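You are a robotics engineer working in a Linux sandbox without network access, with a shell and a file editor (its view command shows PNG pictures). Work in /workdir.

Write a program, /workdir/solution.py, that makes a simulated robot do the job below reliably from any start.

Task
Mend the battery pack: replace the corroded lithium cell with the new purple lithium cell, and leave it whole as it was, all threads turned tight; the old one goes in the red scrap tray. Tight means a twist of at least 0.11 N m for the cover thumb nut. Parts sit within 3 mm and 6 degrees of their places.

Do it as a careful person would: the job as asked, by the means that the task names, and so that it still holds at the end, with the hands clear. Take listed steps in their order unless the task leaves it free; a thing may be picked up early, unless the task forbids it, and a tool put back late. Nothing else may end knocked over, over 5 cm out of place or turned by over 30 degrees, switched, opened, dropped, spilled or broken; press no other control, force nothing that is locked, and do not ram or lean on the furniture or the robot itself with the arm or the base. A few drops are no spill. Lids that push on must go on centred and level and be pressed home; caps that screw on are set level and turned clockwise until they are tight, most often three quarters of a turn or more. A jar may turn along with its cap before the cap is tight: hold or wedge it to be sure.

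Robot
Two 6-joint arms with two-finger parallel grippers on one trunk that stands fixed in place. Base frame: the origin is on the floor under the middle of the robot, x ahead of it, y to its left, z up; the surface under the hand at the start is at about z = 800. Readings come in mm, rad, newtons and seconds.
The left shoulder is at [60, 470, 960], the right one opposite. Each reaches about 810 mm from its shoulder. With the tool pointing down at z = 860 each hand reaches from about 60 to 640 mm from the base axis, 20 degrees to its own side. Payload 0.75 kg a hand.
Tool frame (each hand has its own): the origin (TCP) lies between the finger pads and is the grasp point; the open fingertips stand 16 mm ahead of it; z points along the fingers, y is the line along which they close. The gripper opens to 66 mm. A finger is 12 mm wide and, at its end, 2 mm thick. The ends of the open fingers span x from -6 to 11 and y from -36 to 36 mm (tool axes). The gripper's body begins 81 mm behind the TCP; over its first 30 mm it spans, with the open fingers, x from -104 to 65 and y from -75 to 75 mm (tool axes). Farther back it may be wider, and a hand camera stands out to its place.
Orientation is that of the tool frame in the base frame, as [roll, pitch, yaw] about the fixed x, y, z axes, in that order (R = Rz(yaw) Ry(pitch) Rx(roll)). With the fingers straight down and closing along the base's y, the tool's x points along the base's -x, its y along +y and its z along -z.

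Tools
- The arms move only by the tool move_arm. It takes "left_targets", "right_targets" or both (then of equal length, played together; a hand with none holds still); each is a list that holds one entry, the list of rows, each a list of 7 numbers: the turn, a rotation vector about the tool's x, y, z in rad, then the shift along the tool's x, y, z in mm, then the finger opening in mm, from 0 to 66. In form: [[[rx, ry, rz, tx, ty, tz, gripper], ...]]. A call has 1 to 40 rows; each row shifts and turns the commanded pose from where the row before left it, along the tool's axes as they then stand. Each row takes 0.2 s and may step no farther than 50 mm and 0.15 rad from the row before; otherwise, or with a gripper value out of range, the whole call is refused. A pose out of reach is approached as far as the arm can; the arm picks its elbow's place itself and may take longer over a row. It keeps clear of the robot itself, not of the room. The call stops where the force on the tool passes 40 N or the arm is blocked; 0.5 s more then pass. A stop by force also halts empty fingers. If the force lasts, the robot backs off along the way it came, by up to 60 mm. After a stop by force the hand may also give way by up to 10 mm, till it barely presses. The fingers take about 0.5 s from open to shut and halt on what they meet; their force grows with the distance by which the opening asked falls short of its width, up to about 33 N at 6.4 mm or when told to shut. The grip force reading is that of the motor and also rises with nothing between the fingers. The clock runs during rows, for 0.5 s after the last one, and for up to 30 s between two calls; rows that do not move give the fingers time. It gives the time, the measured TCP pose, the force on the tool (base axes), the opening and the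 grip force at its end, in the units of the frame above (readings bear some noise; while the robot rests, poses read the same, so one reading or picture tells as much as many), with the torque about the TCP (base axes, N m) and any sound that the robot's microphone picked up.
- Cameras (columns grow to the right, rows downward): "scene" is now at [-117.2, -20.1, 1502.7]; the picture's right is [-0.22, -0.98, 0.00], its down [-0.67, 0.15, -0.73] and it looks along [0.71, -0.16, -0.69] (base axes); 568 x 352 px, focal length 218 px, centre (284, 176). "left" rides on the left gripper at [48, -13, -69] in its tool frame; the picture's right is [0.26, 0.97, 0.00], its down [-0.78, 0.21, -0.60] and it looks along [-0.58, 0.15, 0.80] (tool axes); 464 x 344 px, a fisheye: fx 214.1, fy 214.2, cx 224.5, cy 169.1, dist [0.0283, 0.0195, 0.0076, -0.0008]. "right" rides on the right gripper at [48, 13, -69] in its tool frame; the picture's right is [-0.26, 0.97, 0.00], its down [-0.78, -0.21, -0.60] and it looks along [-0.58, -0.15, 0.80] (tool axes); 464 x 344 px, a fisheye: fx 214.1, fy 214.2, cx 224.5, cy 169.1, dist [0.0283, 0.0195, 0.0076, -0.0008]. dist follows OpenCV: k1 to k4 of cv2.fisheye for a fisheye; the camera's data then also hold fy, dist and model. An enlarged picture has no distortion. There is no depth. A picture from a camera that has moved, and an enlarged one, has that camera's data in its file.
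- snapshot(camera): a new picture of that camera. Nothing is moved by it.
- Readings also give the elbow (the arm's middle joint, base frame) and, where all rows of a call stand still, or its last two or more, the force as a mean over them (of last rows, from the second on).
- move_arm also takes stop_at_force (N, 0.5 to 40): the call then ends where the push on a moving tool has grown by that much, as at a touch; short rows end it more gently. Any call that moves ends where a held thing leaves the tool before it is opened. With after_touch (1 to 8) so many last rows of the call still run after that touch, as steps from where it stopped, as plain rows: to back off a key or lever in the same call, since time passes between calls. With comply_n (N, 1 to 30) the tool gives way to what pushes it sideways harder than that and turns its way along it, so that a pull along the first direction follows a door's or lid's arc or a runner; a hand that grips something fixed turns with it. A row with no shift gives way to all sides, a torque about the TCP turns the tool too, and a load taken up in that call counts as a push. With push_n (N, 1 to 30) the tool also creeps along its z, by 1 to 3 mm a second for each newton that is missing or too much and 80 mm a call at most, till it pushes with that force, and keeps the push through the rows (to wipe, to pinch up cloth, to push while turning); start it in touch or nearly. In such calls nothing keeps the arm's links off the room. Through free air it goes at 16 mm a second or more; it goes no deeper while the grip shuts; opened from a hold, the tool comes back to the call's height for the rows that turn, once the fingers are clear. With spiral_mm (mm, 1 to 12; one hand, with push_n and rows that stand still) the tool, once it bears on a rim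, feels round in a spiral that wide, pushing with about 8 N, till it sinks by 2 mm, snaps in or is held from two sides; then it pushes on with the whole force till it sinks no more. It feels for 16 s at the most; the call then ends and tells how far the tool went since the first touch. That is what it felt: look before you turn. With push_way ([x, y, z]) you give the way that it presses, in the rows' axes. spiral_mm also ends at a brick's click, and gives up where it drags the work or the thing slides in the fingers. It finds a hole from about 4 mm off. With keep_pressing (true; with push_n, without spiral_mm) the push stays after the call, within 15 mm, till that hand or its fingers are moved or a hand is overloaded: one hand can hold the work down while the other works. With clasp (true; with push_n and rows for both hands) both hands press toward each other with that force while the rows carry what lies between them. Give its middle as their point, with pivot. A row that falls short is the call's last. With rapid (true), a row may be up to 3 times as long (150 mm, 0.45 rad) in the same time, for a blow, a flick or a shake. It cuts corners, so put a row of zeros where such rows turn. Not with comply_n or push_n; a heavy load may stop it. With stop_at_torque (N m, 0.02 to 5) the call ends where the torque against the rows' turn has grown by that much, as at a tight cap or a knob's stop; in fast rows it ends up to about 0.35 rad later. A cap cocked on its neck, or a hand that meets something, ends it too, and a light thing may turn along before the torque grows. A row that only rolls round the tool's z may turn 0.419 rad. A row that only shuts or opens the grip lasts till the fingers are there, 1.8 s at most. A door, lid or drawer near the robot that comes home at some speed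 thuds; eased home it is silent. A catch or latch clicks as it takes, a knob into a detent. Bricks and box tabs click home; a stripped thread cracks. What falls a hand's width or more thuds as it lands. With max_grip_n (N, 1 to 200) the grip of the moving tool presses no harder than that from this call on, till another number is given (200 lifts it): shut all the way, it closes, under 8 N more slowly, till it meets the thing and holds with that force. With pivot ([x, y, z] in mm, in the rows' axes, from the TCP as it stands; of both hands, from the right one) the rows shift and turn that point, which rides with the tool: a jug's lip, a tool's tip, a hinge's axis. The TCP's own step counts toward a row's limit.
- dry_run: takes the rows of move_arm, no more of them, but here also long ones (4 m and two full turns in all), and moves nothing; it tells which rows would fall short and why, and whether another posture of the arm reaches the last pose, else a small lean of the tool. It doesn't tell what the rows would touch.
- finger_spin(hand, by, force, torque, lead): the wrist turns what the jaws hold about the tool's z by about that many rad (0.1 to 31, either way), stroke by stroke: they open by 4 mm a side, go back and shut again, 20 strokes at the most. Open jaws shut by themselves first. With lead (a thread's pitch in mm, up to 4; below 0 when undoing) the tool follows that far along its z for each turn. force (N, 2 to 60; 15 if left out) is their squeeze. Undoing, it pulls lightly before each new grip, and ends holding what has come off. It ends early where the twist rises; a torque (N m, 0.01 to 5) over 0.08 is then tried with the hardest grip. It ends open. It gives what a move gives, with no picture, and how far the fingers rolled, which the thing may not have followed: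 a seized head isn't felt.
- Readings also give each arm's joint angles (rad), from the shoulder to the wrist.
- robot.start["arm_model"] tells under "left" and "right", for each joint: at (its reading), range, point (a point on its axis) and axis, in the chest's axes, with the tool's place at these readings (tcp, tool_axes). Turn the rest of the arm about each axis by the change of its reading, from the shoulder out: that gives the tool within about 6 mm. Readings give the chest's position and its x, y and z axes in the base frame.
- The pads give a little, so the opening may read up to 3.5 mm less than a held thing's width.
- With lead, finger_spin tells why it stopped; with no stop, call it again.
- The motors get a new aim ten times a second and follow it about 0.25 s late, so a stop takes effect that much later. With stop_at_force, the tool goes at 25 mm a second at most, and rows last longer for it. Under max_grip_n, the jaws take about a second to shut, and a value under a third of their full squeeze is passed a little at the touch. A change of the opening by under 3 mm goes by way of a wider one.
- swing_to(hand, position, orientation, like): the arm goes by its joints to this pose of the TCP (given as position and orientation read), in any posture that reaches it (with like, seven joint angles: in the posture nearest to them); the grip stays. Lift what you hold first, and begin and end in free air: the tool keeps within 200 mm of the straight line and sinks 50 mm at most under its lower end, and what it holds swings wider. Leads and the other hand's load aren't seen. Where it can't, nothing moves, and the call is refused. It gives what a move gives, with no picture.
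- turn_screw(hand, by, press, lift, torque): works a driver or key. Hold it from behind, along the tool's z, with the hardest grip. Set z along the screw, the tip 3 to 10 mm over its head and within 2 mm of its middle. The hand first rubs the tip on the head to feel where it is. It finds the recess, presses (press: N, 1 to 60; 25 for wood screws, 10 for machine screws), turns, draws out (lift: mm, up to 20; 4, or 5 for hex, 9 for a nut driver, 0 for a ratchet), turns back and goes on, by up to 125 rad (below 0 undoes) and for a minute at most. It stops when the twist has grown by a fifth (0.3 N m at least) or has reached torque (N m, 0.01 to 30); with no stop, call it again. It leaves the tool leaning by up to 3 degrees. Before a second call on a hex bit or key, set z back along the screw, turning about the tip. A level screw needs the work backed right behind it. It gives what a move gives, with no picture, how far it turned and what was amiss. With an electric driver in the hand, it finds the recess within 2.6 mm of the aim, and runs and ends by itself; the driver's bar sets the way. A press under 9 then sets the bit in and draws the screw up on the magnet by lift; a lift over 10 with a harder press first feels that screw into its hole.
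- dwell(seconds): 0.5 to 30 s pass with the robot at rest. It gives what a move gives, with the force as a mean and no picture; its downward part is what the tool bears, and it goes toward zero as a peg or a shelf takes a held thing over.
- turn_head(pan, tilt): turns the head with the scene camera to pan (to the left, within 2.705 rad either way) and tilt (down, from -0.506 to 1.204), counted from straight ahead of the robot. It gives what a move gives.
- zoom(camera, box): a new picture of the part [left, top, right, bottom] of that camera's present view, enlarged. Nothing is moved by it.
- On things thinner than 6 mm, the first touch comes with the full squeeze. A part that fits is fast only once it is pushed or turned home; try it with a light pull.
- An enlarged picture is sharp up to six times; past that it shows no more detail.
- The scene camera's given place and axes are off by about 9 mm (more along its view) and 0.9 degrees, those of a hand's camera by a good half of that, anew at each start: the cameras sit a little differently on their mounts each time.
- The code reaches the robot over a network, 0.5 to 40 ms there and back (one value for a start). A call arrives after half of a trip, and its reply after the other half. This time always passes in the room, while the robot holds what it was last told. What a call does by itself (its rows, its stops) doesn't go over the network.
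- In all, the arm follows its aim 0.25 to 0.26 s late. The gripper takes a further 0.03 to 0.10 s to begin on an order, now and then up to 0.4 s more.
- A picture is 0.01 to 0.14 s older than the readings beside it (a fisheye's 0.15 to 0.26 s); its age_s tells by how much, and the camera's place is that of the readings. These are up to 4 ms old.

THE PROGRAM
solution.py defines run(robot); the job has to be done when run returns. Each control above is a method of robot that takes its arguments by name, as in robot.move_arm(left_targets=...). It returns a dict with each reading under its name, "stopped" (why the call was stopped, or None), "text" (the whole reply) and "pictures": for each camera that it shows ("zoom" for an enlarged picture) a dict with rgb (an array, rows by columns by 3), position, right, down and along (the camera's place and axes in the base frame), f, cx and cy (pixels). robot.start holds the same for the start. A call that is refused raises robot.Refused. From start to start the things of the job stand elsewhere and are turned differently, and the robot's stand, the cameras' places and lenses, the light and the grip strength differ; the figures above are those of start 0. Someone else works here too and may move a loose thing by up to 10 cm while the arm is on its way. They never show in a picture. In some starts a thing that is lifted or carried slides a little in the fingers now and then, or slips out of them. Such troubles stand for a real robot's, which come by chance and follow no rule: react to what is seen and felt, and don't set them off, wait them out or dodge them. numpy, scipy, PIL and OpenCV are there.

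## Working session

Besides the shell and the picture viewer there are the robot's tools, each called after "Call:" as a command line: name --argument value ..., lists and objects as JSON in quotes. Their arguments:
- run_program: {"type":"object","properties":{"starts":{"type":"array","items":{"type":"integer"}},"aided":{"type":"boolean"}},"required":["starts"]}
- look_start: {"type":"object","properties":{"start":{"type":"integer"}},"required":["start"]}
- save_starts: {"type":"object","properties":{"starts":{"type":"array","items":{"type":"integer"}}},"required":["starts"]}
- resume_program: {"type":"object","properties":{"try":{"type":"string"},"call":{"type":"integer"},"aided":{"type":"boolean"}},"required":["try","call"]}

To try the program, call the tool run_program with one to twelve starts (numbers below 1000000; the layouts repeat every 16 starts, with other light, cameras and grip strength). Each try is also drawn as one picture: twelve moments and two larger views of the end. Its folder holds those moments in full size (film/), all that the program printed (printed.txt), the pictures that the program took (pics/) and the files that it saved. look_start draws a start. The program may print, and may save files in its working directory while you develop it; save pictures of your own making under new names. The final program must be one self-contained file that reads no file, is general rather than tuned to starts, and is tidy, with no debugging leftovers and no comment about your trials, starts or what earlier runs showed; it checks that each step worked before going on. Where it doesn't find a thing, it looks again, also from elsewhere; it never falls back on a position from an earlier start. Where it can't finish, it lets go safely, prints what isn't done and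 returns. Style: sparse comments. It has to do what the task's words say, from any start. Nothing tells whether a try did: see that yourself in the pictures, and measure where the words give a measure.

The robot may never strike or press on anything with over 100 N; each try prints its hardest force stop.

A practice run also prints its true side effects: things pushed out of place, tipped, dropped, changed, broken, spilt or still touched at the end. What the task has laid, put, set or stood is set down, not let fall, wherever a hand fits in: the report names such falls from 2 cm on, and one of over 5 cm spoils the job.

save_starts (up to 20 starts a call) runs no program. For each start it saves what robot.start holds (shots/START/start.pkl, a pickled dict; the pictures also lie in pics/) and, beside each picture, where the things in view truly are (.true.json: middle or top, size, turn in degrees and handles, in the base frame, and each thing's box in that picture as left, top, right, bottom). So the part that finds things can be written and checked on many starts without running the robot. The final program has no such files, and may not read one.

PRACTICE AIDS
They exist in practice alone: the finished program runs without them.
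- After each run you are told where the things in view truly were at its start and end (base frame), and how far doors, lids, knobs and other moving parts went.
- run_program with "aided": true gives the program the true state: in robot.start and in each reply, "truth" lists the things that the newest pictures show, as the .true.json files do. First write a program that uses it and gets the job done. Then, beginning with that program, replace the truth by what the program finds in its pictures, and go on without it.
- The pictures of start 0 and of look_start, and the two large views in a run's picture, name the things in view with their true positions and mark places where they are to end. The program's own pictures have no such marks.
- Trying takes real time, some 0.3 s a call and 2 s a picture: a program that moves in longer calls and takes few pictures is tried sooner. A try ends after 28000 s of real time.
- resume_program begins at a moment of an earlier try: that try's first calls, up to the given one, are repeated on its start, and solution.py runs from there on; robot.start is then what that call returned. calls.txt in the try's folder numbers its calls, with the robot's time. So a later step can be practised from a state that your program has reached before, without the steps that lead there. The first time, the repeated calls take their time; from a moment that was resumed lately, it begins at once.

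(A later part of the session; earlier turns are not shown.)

View /tmp/m.jpg

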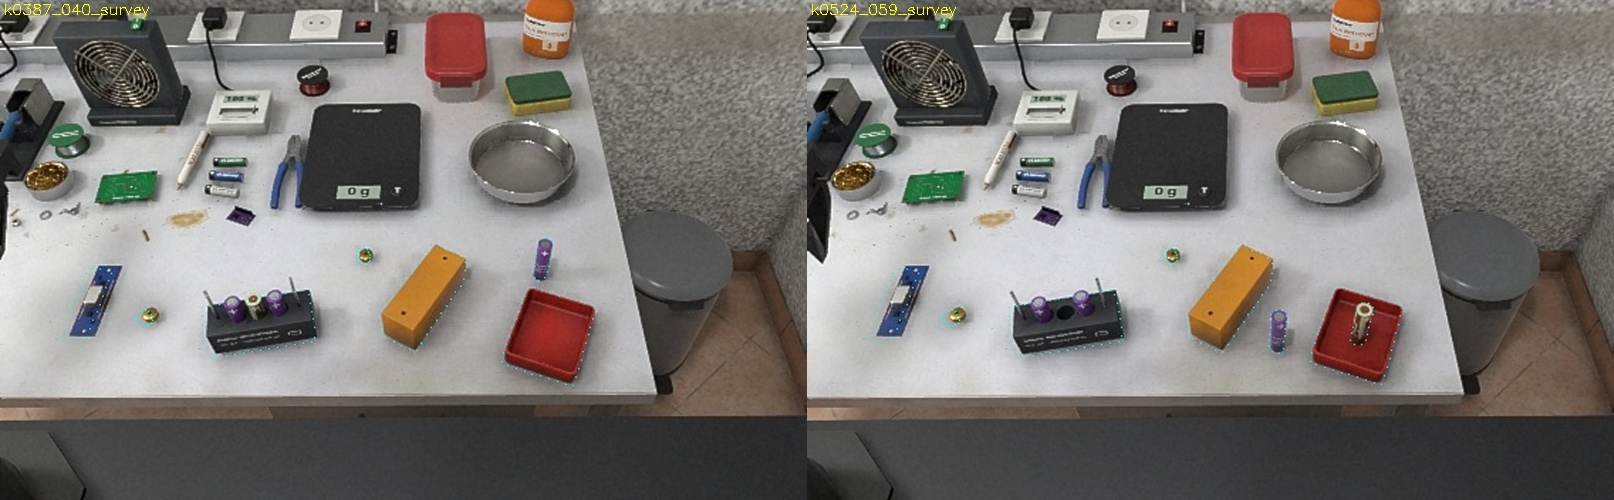

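```bash
cd /workdir && ls && wc -l src/*.py && cat src/a_*.py src/b_*.py
```

```text
__pycache__
ba0.py
base.py
build.sh
d1.py
d2.py
d3.py
d4.py
dev.py
devlib.py
ed.py
fit0.pkl
fit0.py
fit12.pkl
fit14.pkl
fit4.pkl
geo.py
geo2.py
gfit.py
mm.py
mont.py
off.py
old
old_vision.py
pics
runs
shots
solution.py
src
start0
sum.py
t.py
t1.py
t2.py
t3.py
tab.py
tab2.py
x0.pkl
x1.pkl
  135 src/a_core.py
  214 src/b_vision.py
  155 src/c_shapes.py
  274 src/d_arm.py
   50 src/e_bench.py
  403 src/f_shop.py
  486 src/g_job.py
 1717 total
"""Replace the corroded cell of the battery pack."""
import copy
from functools import partial
from itertools import chain

import cv2
import numpy as np
from scipy.ndimage import map_coordinates, maximum_filter1d
from scipy.spatial.transform import Rotation

UP = np.array([0.0, 0.0, 1.0])
JOINTS = [0, 1, 3, 4, 5, 6]


# ---------------------------------------------------------------- geometry

def rot(vector):
    return cv2.Rodrigues(np.asarray(vector, float))[0]


def rotvec(matrix):
    return Rotation.from_matrix(matrix).as_rotvec()


def yawed(angle):
    return rot([0, 0, angle])


def unit(v):
    return v / (np.linalg.norm(v, axis=-1, keepdims=True) + 1e-12)


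def wrap(angle, period=2 * np.pi):
    return (angle + period / 2) % period - period / 2


def at(xy, z):
    return np.array([xy[0], xy[1], z], float)


def gap(a, b):
    return float(np.hypot(a[0] - b[0], a[1] - b[1]))


def heading(angle):
    return np.array([np.cos(angle), np.sin(angle), 0.0])


def fingers_down(yaw):
    """Tool axes with the fingers straight down; the camera trails behind heading(yaw)."""
    return yawed(yaw) @ np.diag([-1.0, 1.0, -1.0])


class Pose:
    def __init__(self, p=(0, 0, 0), R=None):
        self.p = np.array(p, float)
        self.R = np.eye(3) if R is None else np.array(R, float)

    def __call__(self, points):
        return np.asarray(points, float) @ self.R.T + self.p

    def __mul__(self, other):
        return Pose(self(other.p), self.R @ other.R)

    def inv(self):
        return Pose(-self.p @ self.R, self.R.T)

    def moved(self, shift=(0, 0, 0), turn=(0, 0, 0)):
        return Pose(self.p + shift, rot(turn) @ self.R)

    @property
    def yaw(self):
        return float(np.arctan2(self.R[1, 0], self.R[0, 0]))

    @property
    def tilt(self):
        return float(np.arccos(np.clip(self.R[2, 2], -1, 1)))

    @property
    def lying(self):
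        return self.tilt > 1.0


class Chain:
    """Kinematics of one arm."""

    def __init__(self, start, hand):
        model = start['arm_model'][hand]
        chest = Pose(start['chest position'], np.array(start['chest axes']).T)
        self.zero = np.array(model['at'])[JOINTS]
        self.range = np.array(model['range'])[JOINTS]
        self.points = chest(np.array(model['point'])[JOINTS])
        self.axes = unit(np.array(model['axis'])[JOINTS] @ chest.R.T)
        self.tool = chest * Pose(model['tcp'], rot(rotvec(np.array(model['tool_axes']).T)))
        self.shoulder = self.points[1]

    def shifted(self, by):
        other = copy.copy(self)
        other.points, other.tool, other.shoulder = self.points + by, self.tool.moved(by), self.shoulder + by
        return other

    def forward(self, q):
        link, axes, points = Pose(), [], []
        for point, axis, angle in zip(self.points, self.axes, q - self.zero):
            axes.append(link.R @ axis)
            points.append(link(point))
            turn = rot(axis * angle)
            link = link * Pose(point - turn @ point, turn)
        tool, axes = link * self.tool, np.array(axes)
        return tool, np.vstack([np.cross(axes, tool.p - np.array(points)).T, axes.T])

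    def inverse(self, pose, q):
        """Joint angles for the pose, followed up from q; None where there are none."""
        for _ in range(40):
            tool, jac = self.forward(q)
            x, y, z = tool.R.T
            twist = np.arctan2(y @ pose.R[:, 0], x @ pose.R[:, 0])
            error = np.r_[(pose.p - tool.p) / 300, np.cross(z, pose.R[:, 2]) + twist * z]
            if np.abs(error).max() < 1e-5:
                return q
            jac[:3] /= 300
            step = np.linalg.solve(jac.T @ jac + 1e-5 * np.eye(6), jac.T @ error)
            q = q + step * min(1.0, 0.3 / np.abs(step[:5]).max(initial=1e-9))
            q[2] = max(q[2], 0.22)
        return None


def solve(residuals, x, spread, soft, rounds=3):
    """Robust Gauss-Newton steps; x is expected within 'spread' of zero."""
    for _ in range(rounds):
        r = residuals(x)
        jac = np.array([residuals(x + 1e-4 * step) - r for step in np.diag(spread)]).T * 1e4
        weighted = jac.T / (soft ** 2 + r ** 2)
        x = x - spread * np.linalg.solve(weighted @ jac + np.eye(len(x)), weighted @ r + x / spread)
    return x


# ---------------------------------------------------------------- pictures

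LAYERS = {
    'orange': lambda r, g, b: r - b,
    'red': lambda r, g, b: r - (g + b) / 2,
    'blue': lambda r, g, b: np.maximum(b - r, 0),
    'purple': lambda r, g, b: (r + b) / 2 - g,
    'dark': lambda r, g, b: -r,
    'brass': lambda r, g, b: 200 * (g - 0.55 * r - 0.45 * b) / (g + 25),
}


def white_of(picture):
    """The bench's colour in a picture that shows much of it."""
    pixels = np.asarray(picture['rgb'], float).reshape(-1, 3)
    low, high = np.percentile(pixels.sum(1), [82, 96])
    return np.median(pixels[(pixels.sum(1) >= low) & (pixels.sum(1) <= high)], axis=0)


class View:
    """A picture, scaled so that the bench reads 200, with its lens and the camera's pose 'eye'."""

    def __init__(self, picture, white=None):
        white = white_of(picture) if white is None else white
        self.rgb = (np.asarray(picture['rgb']) * (200 / white)).astype(np.float32)
        self.focal = np.array([picture['f'], picture.get('fy', picture['f'])], float)
        self.centre = np.array([picture['cx'], picture['cy']], float) - 0.3
        self.dist = picture['dist'] if picture.get('model') == 'fisheye' else None
        axes = np.array([picture[k] for k in ('right', 'down', 'along')], float).T
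        self.eye = Pose(picture['position'], rot(rotvec(axes)))
        self.hidden = np.zeros(self.rgb.shape[:2], np.uint8)
        self.smooth = cv2.GaussianBlur(self.rgb, (0, 0), 0.7)
        self.hsv = np.moveaxis(cv2.cvtColor(self.smooth, cv2.COLOR_RGB2HSV), -1, 0)

    def lens(self, local):
        x, y, z = np.moveaxis(local, -1, 0)
        if self.dist is None:
            scale = 1 / np.maximum(z, 1.0)
        else:
            radius = np.hypot(x, y) + 1e-9
            angle = np.minimum(np.arctan2(radius, z), 1.6)
            scale = angle * np.polyval([*self.dist[::-1], 1], angle ** 2) / radius
        return self.centre + self.focal * np.stack([x * scale, y * scale], -1)

    def pixels(self, points):
        return self.lens((points - self.eye.p) @ self.eye.R)

    def scale(self, point):
        """Pixels a millimetre at this point."""
        return self.focal[0] / np.linalg.norm(point - self.eye.p, axis=-1)

    def inside(self, pixels, margin=1):
        size = np.array(self.rgb.shape[1::-1])
        return ((pixels >= margin) & (pixels <= size - 1 - margin)).all(-1)

    def box(self, points, margin=0):
        size = np.array(self.rgb.shape[1::-1])
        pixels = np.clip(self.pixels(points), 0, size)
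        return np.r_[np.maximum(pixels.min(0) - margin, 0), np.minimum(pixels.max(0) + margin, size)].astype(int)

    def layer(self, name):
        return LAYERS[name.lstrip('-')](*np.moveaxis(self.smooth, -1, 0)) * (-1 if name[0] == '-' else 1)

    def tint(self, low, high, saturation):
        hue, strength, value = self.hsv
        return ((hue - low) % 360 < high - low) & (strength > saturation) & (value > 30)

    def shadow(self, shapes, margin=0):
        """Mask of what these convex shapes (base frame) cover in the picture."""
        mask = np.zeros_like(self.hidden)
        for corners in shapes:
            pixels = np.clip(outline(self, self.eye, corners, 10)[1], -9000, 9000)
            cv2.fillPoly(mask, [np.round(pixels * 4).astype(np.int32)], 1, shift=2)
        return cv2.dilate(mask, np.ones((2 * margin + 1,) * 2, np.uint8))


def sample(image, pixels, order=1):
    return map_coordinates(image, [pixels[..., 1], pixels[..., 0]], order=order, mode='nearest')


def outline(view, eye, corners, spacing=6.0):
    """Points on the outline of a convex shape as seen from 'eye', their pixels and outward normals."""
    local = (corners - eye.p) @ eye.R
    towards = unit(unit(local).mean(0))
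    side = unit(np.cross([0, 1, 0.01], towards))
    flat = local @ np.array([side, np.cross(towards, side)]).T / np.maximum(local @ towards, 1e-3)[:, None]
    first = cv2.convexHull((flat * 1000).astype(np.float32), returnPoints=False).ravel()
    second = np.roll(first, -1)
    seen = view.lens(local)
    lengths = np.clip(np.linalg.norm(seen[second] - seen[first], axis=1), 1e-6, 1500)
    ends = np.cumsum(lengths)
    count = max(16, ends[-1] // spacing)
    marks = np.arange(0.5, count) * ends[-1] / count
    edge = np.searchsorted(ends, marks)
    runs = (local[second] - local[first])[edge]
    mixed = local[second][edge] - runs * ((ends[edge] - marks) / lengths[edge])[:, None]
    pixels = view.lens(mixed)
    along = unit(view.lens(mixed + unit(runs) * 0.1) - pixels)
    return eye(mixed), pixels, np.stack([along[:, 1], -along[:, 0]], -1)


def find_edges(view, layer, pixels, normals, reach, contrast):
    """Along each normal, the place where the layer falls most steeply."""
    steps = np.arange(-reach - 2, reach + 2.01, 0.5)
    across = pixels[:, None] + steps[None, :, None] * normals[:, None]
    values = sample(view.layer(layer), across)
    light = np.clip(sample(view.hsv[2], across).max(1) / 220, 0.3, 1)
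    fall = values[:, :-8] - values[:, 8:]
    best = fall.argmax(1)
    rows = np.arange(len(best))[:, None]
    window = best[:, None] + np.arange(8)
    slope = np.maximum(values[rows, window] - values[rows, window + 1], 0) ** 2
    shift = (slope * (steps[window] + 0.25)).sum(1) / (slope.sum(1) + 1e-9)
    return pixels + shift[:, None] * normals, fall.max(1) > max(contrast - 6, 0) * light + 6


class Part:
    """A convex shape whose outline shows in one layer, save where 'screens' hide it."""

    def __init__(self, corners, layer, contrast, screens=(), keep=None, reach=99, spacing=6.0):
        self.corners, self.layer, self.contrast = corners, layer, contrast
        self.screens, self.keep, self.reach, self.spacing = screens, keep, reach, spacing


class Trace:
    """The edges found in a view within 'reach' mm of the outline of a body at this pose."""

    def __init__(self, view, parts, pose, reach, hidden=True):
        self.view, self.expected = view, 0
        rows = []
        for part in parts:
            points, pixels, normals = outline(view, pose.inv() * view.eye, part.corners, part.spacing)
            scale = view.scale(pose(points))
            span = np.clip(min(reach, part.reach) * np.median(scale), 2, 40)
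            mask = view.shadow([pose(s) for s in part.screens], 2) | view.hidden * hidden
            found, good = find_edges(view, part.layer, pixels, normals, span, part.contrast)
            due = view.inside(pixels, 2) & (sample(mask, pixels, 0) == 0)
            if part.keep:
                due &= part.keep(points)
            self.expected += due.sum()
            good &= due & view.inside(found, 2) & (sample(mask, found, 0) == 0)
            rows.append(np.hstack([points, found, normals / np.maximum(scale / 2.5, 1)[:, None]])[good])
        self.points, self.found, self.normals = np.hsplit(np.vstack(rows), [3, 5])

    def misses(self, eye):
        """Distances from the edges, in pixels of at least 0.4 mm, for a camera at 'eye' in the body's frame."""
        return ((self.view.lens((self.points - eye.p) @ eye.R) - self.found) * self.normals).sum(1)


def fit(views, parts, pose, spread, reaches=(7, 3.5, 2, 1.2), about=(0, 0, 0)):
    """The pose at which the outlines match best, and the share of them that do.

    'spread' is how far off the given pose may be: along its x, y, z and round them, at its point 'about'."""
    def shifted(x):
        return pose * Pose(x[:3] + about, rot(x[3:])) * Pose(about).inv()

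    def misses(x):
        back = shifted(x).inv()
        return np.concatenate([t.misses(back * t.view.eye) for t in traces])

    x = np.zeros(6)
    for reach in reaches:
        traces = [Trace(view, parts, shifted(x), reach) for view in views]
        x = solve(misses, x, np.array(spread, float), reach * 0.6)
    return shifted(x), (np.abs(misses(x)) < 1.5).sum() / max(12, sum(t.expected for t in traces))


def refit(view, parts, pose, spread, about=(0, 0, 0)):
    """Like fit, for a body that most likely has not moved, but may have by up to 18 mm."""
    searches = (7, 3.5, 2, 1.2), (2, 1.5, 1.2), (18, 12, 7, 3.5, 2, 1.2)
    return max((fit([view], parts, pose, spread, reaches, about) for reaches in searches), key=lambda f: f[1])


def match(view, mask, hull, places, turns):
    """For each place and turn of a shape: the share of the mask just inside its outline less that outside."""
    corners = places[:, None] + np.einsum('nij,kj->nki', turns, hull)
    compass = np.array([heading(a)[:2] for a in np.arange(12) * np.pi / 6])
    rim = np.take_along_axis(corners, (view.pixels(corners) @ compass.T).argmax(1)[..., None], 1)
    run = np.roll(rim, -1, 1) - rim
    marks = view.pixels(rim[:, :, None] + run[:, :, None] * np.array([1, 3, 5])[:, None] / 6)
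    along = marks[:, :, 2:] - marks[:, :, :1]
    out = unit(along[..., ::-1] * [1, -1]) * np.maximum(3 * view.scale(places), 1.5)[:, None, None, None]
    inner, outer = marks - out, marks + out
    core = (marks + marks.mean((1, 2), keepdims=True)) / 2
    length = np.linalg.norm(along, axis=-1) * np.ones(3)
    image = np.where(view.hidden, np.nan, cv2.GaussianBlur(mask.astype(np.float32), (0, 0), 1.0))
    gain = 0.7 * sample(image, inner, 0) + 0.3 * sample(image, core, 0) - sample(image, outer, 0)
    weight = length * (view.inside(inner) & view.inside(outer) & np.isfinite(gain))
    whole = length.sum((1, 2)) + 1e-9
    return (np.nan_to_num(gain) * weight).sum((1, 2)) / np.maximum(weight.sum((1, 2)), 0.5 * whole)


def search(view, mask, hull, pose, radius, swing=0.0, step=4.0):
    """The best match for a shape within 'radius' of this pose and within 'swing' of its yaw."""
    ticks = np.arange(-(radius // step), radius // step + 1) * step
    shifts = np.stack(np.meshgrid(ticks, ticks, [0.0]), -1).reshape(-1, 3)
    centres = view.pixels(pose(hull).mean(0) + shifts)
    size = int(0.5 * np.ptp(hull, axis=0).min() * view.scale(pose.p)) + 2
    filled = sample(cv2.blur((mask | (view.hidden > 0)).astype(np.float32), (size, size)), centres, 0)
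    near = sample(cv2.blur(mask.astype(np.float32), (3 * size, 3 * size)), centres, 0)
    shifts = shifts[(filled > 0.25) & (near > 0.05) & view.inside(centres, -size)]
    if not len(shifts):
        return pose, 0.0
    lever = np.linalg.norm(hull if pose.lying else hull[:, :2], axis=1).max()
    angles = np.linspace(-swing, swing, 2 * int(np.ceil(swing * lever / step / 1.5)) + 1)
    best, found = -1.0, pose
    for angle in angles:
        turns = np.broadcast_to(yawed(angle) @ pose.R, (len(shifts), 3, 3))
        scores = match(view, mask, hull, pose.p + shifts, turns) - np.linalg.norm(shifts, axis=1) / 4000
        if scores.max() > best:
            best, found = scores.max(), pose.moved(shifts[scores.argmax()], UP * angle)
    return found, best
```

```bash
cd /workdir && cat src/c_*.py src/d_*.py
```

```text
# ---------------------------------------------------------------- the things, in mm

def block(length, width, low, high):
    return np.array([[x * length / 2, y * width / 2, z] for x in (1, -1) for y in (1, -1) for z in (low, high)])


def rounded_box(length, width, low, high, radius, domed=True):
    corners = []
    for sx, sy in ((1, 1), (-1, 1), (-1, -1), (1, -1)):
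        middle = np.array([sx * (length / 2 - radius), sy * (width / 2 - radius), 0])
        for angle in np.linspace(0, np.pi / 2, 4):
            out = heading(angle) * [sx, sy, 0] * radius
            corners.append(middle + out + UP * low)
            for rise in np.linspace(0, np.pi / 2, 5) if domed else [0]:
                corners.append(middle + out * np.cos(rise) + UP * (high - radius * (domed - np.sin(rise))))
    return np.unique(np.round(corners, 4), axis=0)


def drum(x, radius, *heights, sides=32):
    return np.array([heading(a) * radius + [x, 0, z] for a in np.arange(sides) * 2 * np.pi / sides for z in heights])


def finger(side, opening, length=30):
    y = opening / 2 + 0.1
    tip = [[x, y + t, TIP] for x in (8.39, -1.24) for t in (0, 1.62)]
    back = TIP - length
    root = [[8.39 + 0.2 * length, y, back], [-1.24 - 0.35 * length, y, back],
            [8.39 + 0.2 * length, y + 1.62 + 0.43 * length, back],
            [-1.24 - 0.2 * length, y + 1.62 + 0.43 * length, back]]
    return np.array(tip + root) * [1, side, 1]


def hand_points(opening):
    """Points on the fingers, and on the camera and the gripper's body."""
    fingers = [finger(side, opening, length) for side in (1, -1) for length in (20, 45, 70)]
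    camera = np.mgrid[28:73:22, -36:37:18, -85:-49:35].reshape(3, -1).T
    body = np.mgrid[-104:66:21, -75:76:25, -111:-80:30].reshape(3, -1).T
    return np.vstack(fingers), np.vstack([camera, body])


def orange(view):
    return view.tint(20, 41, 0.5)


def brass(view):
    return view.tint(36, 62, 0.35)


def red(view):
    return view.tint(-12, 12, 0.45)


def blue(view):
    return view.tint(205, 240, 0.45)


def purple(view):
    return view.tint(255, 300, 0.22)


def corroded(view):
    return view.tint(10, 32, 0.45) | view.tint(60, 130, 0.08)


def dark(view):
    return (view.hsv[2] < 95) | blue(view) | purple(view) | corroded(view)


class Kind:
    """What a thing looks like and how it is held. Its frame lies in the middle of its foot.

    'body' is the room it takes and 'hull' the part of it that has the colour. 'parts' are the outlines
    that show as it stands on the bench; others may show while it is held, lying or perched on the pack.
    'tips' is the height of the fingertips in a grip from above and 'width' what they close on."""

    def __init__(self, body, colour, parts, hull=None, held=None, lying=None, perched=None, tips=0.0, width=0.0):
        self.body, self.colour, self.parts, self.tips, self.width = body, colour, parts, tips, width
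        self.hull = body if hull is None else hull
        self.held, self.lying, self.perched = held or parts, lying, perched or parts
        self.size = np.ptp(body, axis=0)
        self.round = lying is not None
        self.points = np.mgrid[-0.5:0.5:9j, -0.5:0.5:4j, 0:1:3j].reshape(3, -1).T * self.size
        self.toppled = Pose([-self.size[2] / 2, 0, self.size[0] / 2], rot([0, np.pi / 2, 0]))


BENCH = 800.0
TIP = 16.0
STUD = 47.0
PITCH = 24.0
CELL_FOOT, COVER_FOOT, BOARD_FOOT, COVER_TOP, STUD_TOP = 6.0, 42.0, 71.0, 89.0, 98.0

SHELL = rounded_box(122, 45.9, 43, COVER_TOP, 2.08)
BASE = rounded_box(121.4, 45.5, 2, 42.5, 1.5)
PLATE = block(108, 32, 1, 2)
CAN = block(27, 17, 2, 15)
STUDS = [drum(x, 3, 42, STUD_TOP + 1, sides=8) for x in (STUD, -STUD)]
NUTS = [drum(x, 10, COVER_TOP, 110, sides=12) for x in (STUD, -STUD)]
CELLS = [drum(x, 10, 42, 72, sides=12) for x in (PITCH, 0, -PITCH)]
SHELL_PART = Part(SHELL, 'orange', 30, NUTS)
BOARD_PART = Part(PLATE, 'blue', 25, [CAN])
STUD_PART = Part(np.vstack([drum(0, 2, -9, -2.5), drum(0, 1.2, 0)]), '-orange', 25,
                 keep=lambda p: p[:, 2] > -4, spacing=2)

PACK = Kind(block(122, 46, 0, 100), orange,
            [SHELL_PART, Part(BASE, 'dark', 15, [SHELL], lambda p: p[:, 2] < 38, reach=2)],
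            block(122, 46, COVER_FOOT, COVER_TOP), [SHELL_PART], tips=58, width=46)
COVERED = Kind(PACK.body, orange, PACK.parts, PACK.hull, PACK.held, tips=24, width=46)
BOARDED = Kind(block(122, 46, 0, STUD_TOP), dark,
               [Part(PLATE + UP * BOARD_FOOT, 'blue', 25, [CAN + UP * BOARD_FOOT] + STUDS),
                Part(BASE, 'dark', 25, [block(110, 34, 70, 75)] + CELLS + STUDS)],
               np.vstack([block(122, 46, 0, 42), block(108, 32, 73, 73)[::2]]), tips=24, width=46)
BARE = Kind(BOARDED.body, dark, [Part(BASE, 'dark', 25, CELLS + STUDS)], block(122, 46, 0, 42), tips=24, width=46)
COVER = Kind(block(122, 46, 0, 47), orange, [Part(SHELL - UP * COVER_FOOT, 'orange', 30)],
             held=[Part(SHELL - UP * COVER_FOOT, 'orange', 30)]
             + [Part(drum(x, 2.5, 47), '-orange', 25, reach=2, spacing=2) for x in (STUD, -STUD)],
             tips=22, width=46)
BOARD = Kind(block(108, 32, 0, 14), blue, [BOARD_PART], PLATE,
             [BOARD_PART] + [Part(drum(x, 2.5, 2), '-blue', 20, reach=2, spacing=2) for x in (STUD, -STUD)],
             tips=5, width=16)
BORE_PART = Part(drum(0, 2.23, 11), '-brass', 8, reach=2, spacing=2)
NUT = Kind(drum(0, 9, 0, 11, sides=8), brass,
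           [Part(drum(0, 8.9, 0.5, 10.5), 'orange', 20, keep=lambda p: p[:, 2] > 6, spacing=4),
            Part(drum(0, 2.23, 11), '-orange', 20, reach=2, spacing=2)],
           held=[Part(drum(0, 8.9, 10.5), 'brass', 8, keep=lambda p: p[:, 0] > -2), BORE_PART],
           lying=[Part(drum(0, 8.9, 0.5, 10.5), 'orange', 20, spacing=4)],
           perched=[Part(drum(0, 8.9, 10.5), 'brass', 8), BORE_PART], tips=2, width=17)
WRAP = drum(0, 9, 0.3, 64)
WRAP_PART = Part(WRAP, 'purple', 6, spacing=4)
TERMINAL_PART = Part(drum(0, 5.55, 64.3), '-purple', 10, reach=3, spacing=3)
CELL = Kind(drum(0, 9, 0, 65, sides=8), purple, [WRAP_PART, TERMINAL_PART],
            held=[Part(WRAP, 'purple', 6, keep=lambda p: abs(p[:, 2] - 47) > 15, spacing=4), TERMINAL_PART],
            lying=[WRAP_PART], perched=[TERMINAL_PART], tips=45, width=18)
OLD_CELL = Kind(CELL.body, corroded, [Part(drum(0, 5.3, 65), 'red', 20, spacing=2)],
                lying=[Part(WRAP, 'dark', 20, spacing=4)], tips=45, width=18)
TRAY = Kind(block(100, 85, 0, 25), red,
            [Part(np.vstack([rounded_box(99.7, 84.7, 23, 24, 8, False), rounded_box(92, 77, 1, 1, 8, False)]), 'red', 25)])


class Thing:
    """A loose thing. While it is 'fitted', it sits at 'seat' in the pack; 'grip' is its pose in a hand."""

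    def __init__(self, name, kind, seat=None):
        self.name, self.kind, self.seat = name, kind, seat
        self.pose = self.grip = self.doubted = None
        self.fitted, self.fallen = seat is not None, False

    @property
    def middle(self):
        return self.pose(UP * self.kind.size[2] / 2)

    @property
    def top(self):
        return self.pose(self.kind.body)[:, 2].max()


# ---------------------------------------------------------------- the arms

class Failed(Exception):
    """A step did not work; it may on another attempt."""


class Dropped(Failed):
    """What the hand held has left it."""


class Arm:
    """One arm. Poses and joint angles are true ones: the readings with the calibration applied."""

    SLACK = np.array([3, 15, 5, 4, 5, 3]) * 1e-3
    SAG = np.array([0, 42, 24, 0, 0, 0]) * 1e-6
    GIVE = np.array([0, 7.5, 4.3, 0, 0, 0]) * 1e-6
    ROLL = 2.85

    def __init__(self, robot, hand):
        self.robot, self.hand = robot, hand
        self.side = 1 if hand == 'left' else -1
        self.chain = self.model = Chain(robot.start, hand)
        self.offsets, self.trim = np.zeros(6), np.zeros(6)
        self.load, self.calibrated = None, False
        self.take(robot.start)
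        self.aim, self.asked = self.reading, 66.0
        self.white = white_of(robot.start['pictures'][hand])
        self.wide = View(robot.start['pictures'][hand])
        self.mount = self.reading.inv() * self.wide.eye

    def take(self, reply):
        def get(name):
            return np.array(reply[f'{self.hand}_{name}'], float)
        self.reading = Pose(get('position'), Rotation.from_euler('xyz', get('orientation')).as_matrix())
        rough = get('joint angles')[JOINTS]
        fine = self.model.inverse(self.reading, rough)
        self.read = rough if fine is None else fine
        self.opening, self.force, self.torque = float(get('opening')), get('ft_force'), get('wrist_torque')
        self.stopped = reply.get('stopped')
        if self.stopped:
            self.aim = self.reading
        if self.load and self.opening < self.load.kind.width - 5:
            raise Dropped(f'{self.load.name} left the fingers')

    @property
    def q(self):
        return self.read + self.offsets

    @property
    def pose(self):
        return self.chain.forward(self.q)[0]

    def reach(self, pose, roll=None):
        """Joint angles for a pose, or None. With 'roll', the wrist takes that angle instead."""
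        if np.linalg.norm(pose([0, 0, -200]) - self.chain.shoulder) > 612:
            return None
        q = self.chain.inverse(pose, self.q)
        if q is None:
            return None
        q[5] = (wrap(q[5] - self.offsets[5]) if roll is None else roll) + self.offsets[5]
        inside = (np.abs(q - self.offsets - self.chain.range.mean(1)) < np.ptp(self.chain.range, axis=1) / 2 - 0.06)
        return q if inside.all() and q[4] > 0.25 else None

    def joints(self, pose, roll=None):
        q = self.reach(pose, roll)
        if q is None:
            raise Failed('a place is out of reach')
        return q

    def outward(self, place):
        return unit(at(place, 0) - at(self.chain.shoulder, 0))

    def stretch(self, places):
        """How far these places lie beyond the reach of the upright hand."""
        return np.linalg.norm(places[..., :2] - self.chain.shoulder[:2], axis=-1) - 570

    def upright(self, place):
        out = self.outward(place)
        return Pose(place, fingers_down(np.arctan2(out[1], out[0])))

    def facing(self, target, distance):
        """A pose that points at the target from this far, leaning no more than it must."""
        for lean in np.arange(0, 1.1, 0.08):
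            pose = self.upright(target) * Pose(R=rot([0, -lean, 0])) * Pose(-UP * distance)
            if self.reach(pose.moved(UP * 15 + self.outward(target) * 8), 0.0) is not None:
                return pose
        raise Failed('a place is too far off to look at')

    def order(self, q, way=0.0, push=0.0):
        """The pose to command so that soft, sticking joints going this way end at q."""
        lever = self.chain.forward(q)[1][2]
        lead = self.SLACK * way + (self.SAG - self.GIVE * push) * lever
        return self.model.forward(q - self.offsets + self.trim + lead)[0]

    def send(self, rows, **options):
        self.take(self.robot.move_arm(**{self.hand + '_targets': [rows]}, **options))

    def follow(self, orders, **options):
        rows = []
        for order in orders:
            step = self.aim.inv() * order
            turn = rotvec(step.R)
            count = int(max(np.linalg.norm(step.p) / 45, np.linalg.norm(turn) / 0.145)) + 1
            for k in range(count):
                shift = rot(turn * k / count).T @ step.p / count
                rows.append([*map(float, turn / count), *map(float, shift), self.asked])
            self.aim = order
        for first in range(0, len(rows), 40):
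            self.send(rows[first:first + 40], **options)
            if self.stopped:
                break

    def line(self, goal, step):
        """Poses and wrist angles on the straight way to these joint angles."""
        start = self.q
        a, b = (self.chain.forward(np.r_[q[:5], 0])[0] for q in (start, goal))
        turn = rotvec(b.R @ a.R.T)
        whole = np.linalg.norm(turn) + abs(goal[5] - start[5])
        shares = np.linspace(0, 1, int(max(np.linalg.norm(b.p - a.p) / step, whole / 0.13)) + 2)
        rolls = start[5] + (goal[5] - start[5]) * shares
        return [(a.moved((b.p - a.p) * share, turn * share) * Pose(R=yawed(-roll * self.side)), roll)
                for share, roll in zip(shares, rolls)]

    def go(self, line, **options):
        path = [self.q]
        for pose, roll in line:
            nearer = (pose.moved(-self.outward(pose.p) * back) for back in (0, 3, 8, 16, 32, 64))
            q = next((q for q in (self.chain.inverse(p, path[-1]) for p in nearer) if q is not None), path[-1])
            path.append(np.r_[q[:5], roll])
        ways = np.clip(np.diff(path, axis=0) * min(len(line), 6) / 0.004, -1, 1)
        self.follow([self.order(q, way) for q, way in zip(path[1:], ways)], **options)

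    def glide(self, goal, step=25.0, **options):
        """Goes in a straight line to a pose or to joint angles."""
        self.go(self.line(self.joints(goal) if isinstance(goal, Pose) else goal, step)[1:], **options)

    def lift(self, by, step=25.0, **options):
        heights = np.linspace(0, by, int(abs(by) / step) + 2)[1:]
        self.go([(self.pose.moved(UP * z), self.q[5]) for z in heights], **options)

    def swing(self, order):
        angles = Rotation.from_matrix(order.R).as_euler('xyz')
        try:
            reply = self.robot.swing_to(hand=self.hand, position=order.p.tolist(), orientation=angles.tolist(),
                                        like=np.insert(self.read, 2, 0).tolist())
        except self.robot.Refused:
            log('REFUSED swing')  #dev
            self.follow([order])
        else:
            self.aim = order
            self.take(reply)

    def run_up(self, q):
        """The change of the joints from which they come down on q, each from one side."""
        jac = self.chain.forward(q)[1]
        back = np.linalg.solve(jac, np.r_[UP * 8, np.zeros(3)])
        back[[0, 3, 5]] = 0.005, -0.012 * np.sign(jac[:2, 0] @ jac[:2, 3]), 0.01
        return back

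    def sink(self, q):
        self.swing(self.order(q, -np.sign(self.run_up(q))))

    def settle(self, goal, tolerance=0.5, tries=6):
        """Comes down on a pose till it is met; gives the miss."""
        q = self.joints(goal) if isinstance(goal, Pose) else goal
        goal, back, trim = self.chain.forward(q)[0], self.run_up(q), self.trim
        for attempt in range(tries):
            self.swing(self.order(q + back + np.sign(back) * 0.004, np.sign(back)))
            self.sink(q)
            miss = goal.p - self.pose.p
            if np.linalg.norm(miss) > 9 or attempt and miss[2] < -2:
                self.trim = trim
                break
            self.trim = self.trim + np.clip(q - self.q, -0.02, 0.02) * (0.9 if attempt == 0 else 0.6)
            if np.hypot(*miss[:2]) < tolerance and abs(miss[2]) < 1 + tolerance:
                break
        return miss

    def press(self, force):
        """Holds the place, bearing down with about this force."""
        self.follow([self.order(self.q, 0.0, force)])

    def roll(self, by, step=0.41, **options):
        """Turns the wrist alone; positive is clockwise seen from above."""
        count = int(abs(by) / step) + 1
        self.aim = self.aim * Pose(R=yawed(by))
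        self.send([[0, 0, float(by / count), 0, 0, 0, self.asked]] * count + self.pause(1 + (step * count > 0.5)), **options)

    def twist(self):
        """The clockwise torque of the wrist, as a mean of readings."""
        readings = [self.torque[2]]
        for _ in range(2):
            self.send(self.pause(1))
            readings.append(self.torque[2])
        return float(np.mean(readings))

    def pause(self, count):
        return [[0, 0, 0, 0, 0, 0, self.asked]] * count

    def roll_to(self, angle, **options):
        self.roll((self.read[5] - angle) * self.side, **options)

    def jaws(self, opening, **options):
        self.asked = float(opening)
        self.send(self.pause(1), **options)
        return self.opening

    def look(self, points=None, margin=14):
        """A picture from the hand's camera, enlarged round these points if any are given."""
        for _ in range(4):
            before = self.read
            self.send(self.pause(1))
            if np.abs(self.read - before).max() < 0.004:
                break
        self.wide.eye = self.pose * self.mount
        picture = None
        if points is not None:
            box = self.wide.box(points, margin)
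            if (box[2:] - box[:2]).max() < 300:
                picture = self.robot.zoom(camera=self.hand, box=box.tolist())['pictures']['zoom']
        view = View(picture or self.robot.snapshot(camera=self.hand)['pictures'][self.hand], self.white)
        view.read, view.opening = self.read, self.opening
        self.place_view(view)
        return view

    def place_view(self, view):
        view.tool = self.chain.forward(view.read + self.offsets)[0]
        view.eye = view.tool * self.mount
        view.hidden = view.shadow([view.tool(finger(side, view.opening, 70)) for side in (1, -1)], 4)

    def calibrate(self, views, kind, guess):
        """Finds the joints' offsets and the camera's mount from views of one thing; gives its pose.

        The arm is then placed so that it finds the thing where the scene camera does."""
        spread = np.r_[0.02, 0.02, 0.02, 0.06, 0.06, 0.08, [5.0] * 3, [0.01] * 3, 30, 30, 1, 0.2]
        mount, x = self.mount, np.zeros(16)

        def unpack(x):
            return x[:6], mount.moved(x[6:9], x[9:12]), guess.moved(x[12:15], UP * x[15])

        def misses(x):
            offsets, camera, pose = unpack(x)
            back = pose.inv()
            return np.concatenate([t.misses(back * self.chain.forward(t.view.read + offsets)[0] * camera)
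                                   for t in on_thing] + [t.misses(camera) for t in on_fingers])

        for reach in (18, 11, 5, 2.5, 1.3):
            on_thing, on_fingers = [], []
            for view in views:
                pose = unpack(x)[2]
                if reach == 18:
                    pose = search(view, kind.colour(view), kind.hull, pose, 60, 0.3)[0]
                on_thing.append(Trace(view, kind.parts[:1 if reach > 3 else 2], pose, min(reach, 12)))
                tips = [Part(finger(side, view.opening), 'dark', 30, keep=lambda p: p[:, 2] > -8) for side in (1, -1)]
                on_fingers.append(Trace(view, tips, view.tool, reach, hidden=False))
            if reach == 18:
                x = solve(misses, x, spread, 40)
            x = solve(misses, x, spread, reach * 0.55)
            self.offsets, self.mount, pose = unpack(x)
            for view in views:
                self.place_view(view)
        self.last_fit = x, misses(x), on_thing, on_fingers  #dev
        self.calibrated = all(sum((np.abs(t.misses(eye(t))) < 1.2).sum() for t in traces)
                              > 0.55 * sum(t.expected for t in traces)
                              for traces, eye in ((on_thing, lambda t: pose.inv() * t.view.eye),
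                                                  (on_fingers, lambda t: self.mount)))
        if not self.calibrated:
            self.offsets, self.mount = np.zeros(6), mount
            raise Failed('the hand camera did not show what was expected')
        shift = at(guess.p - pose.p, 0)
        self.chain = self.chain.shifted(shift)
        return pose.moved(shift)
```

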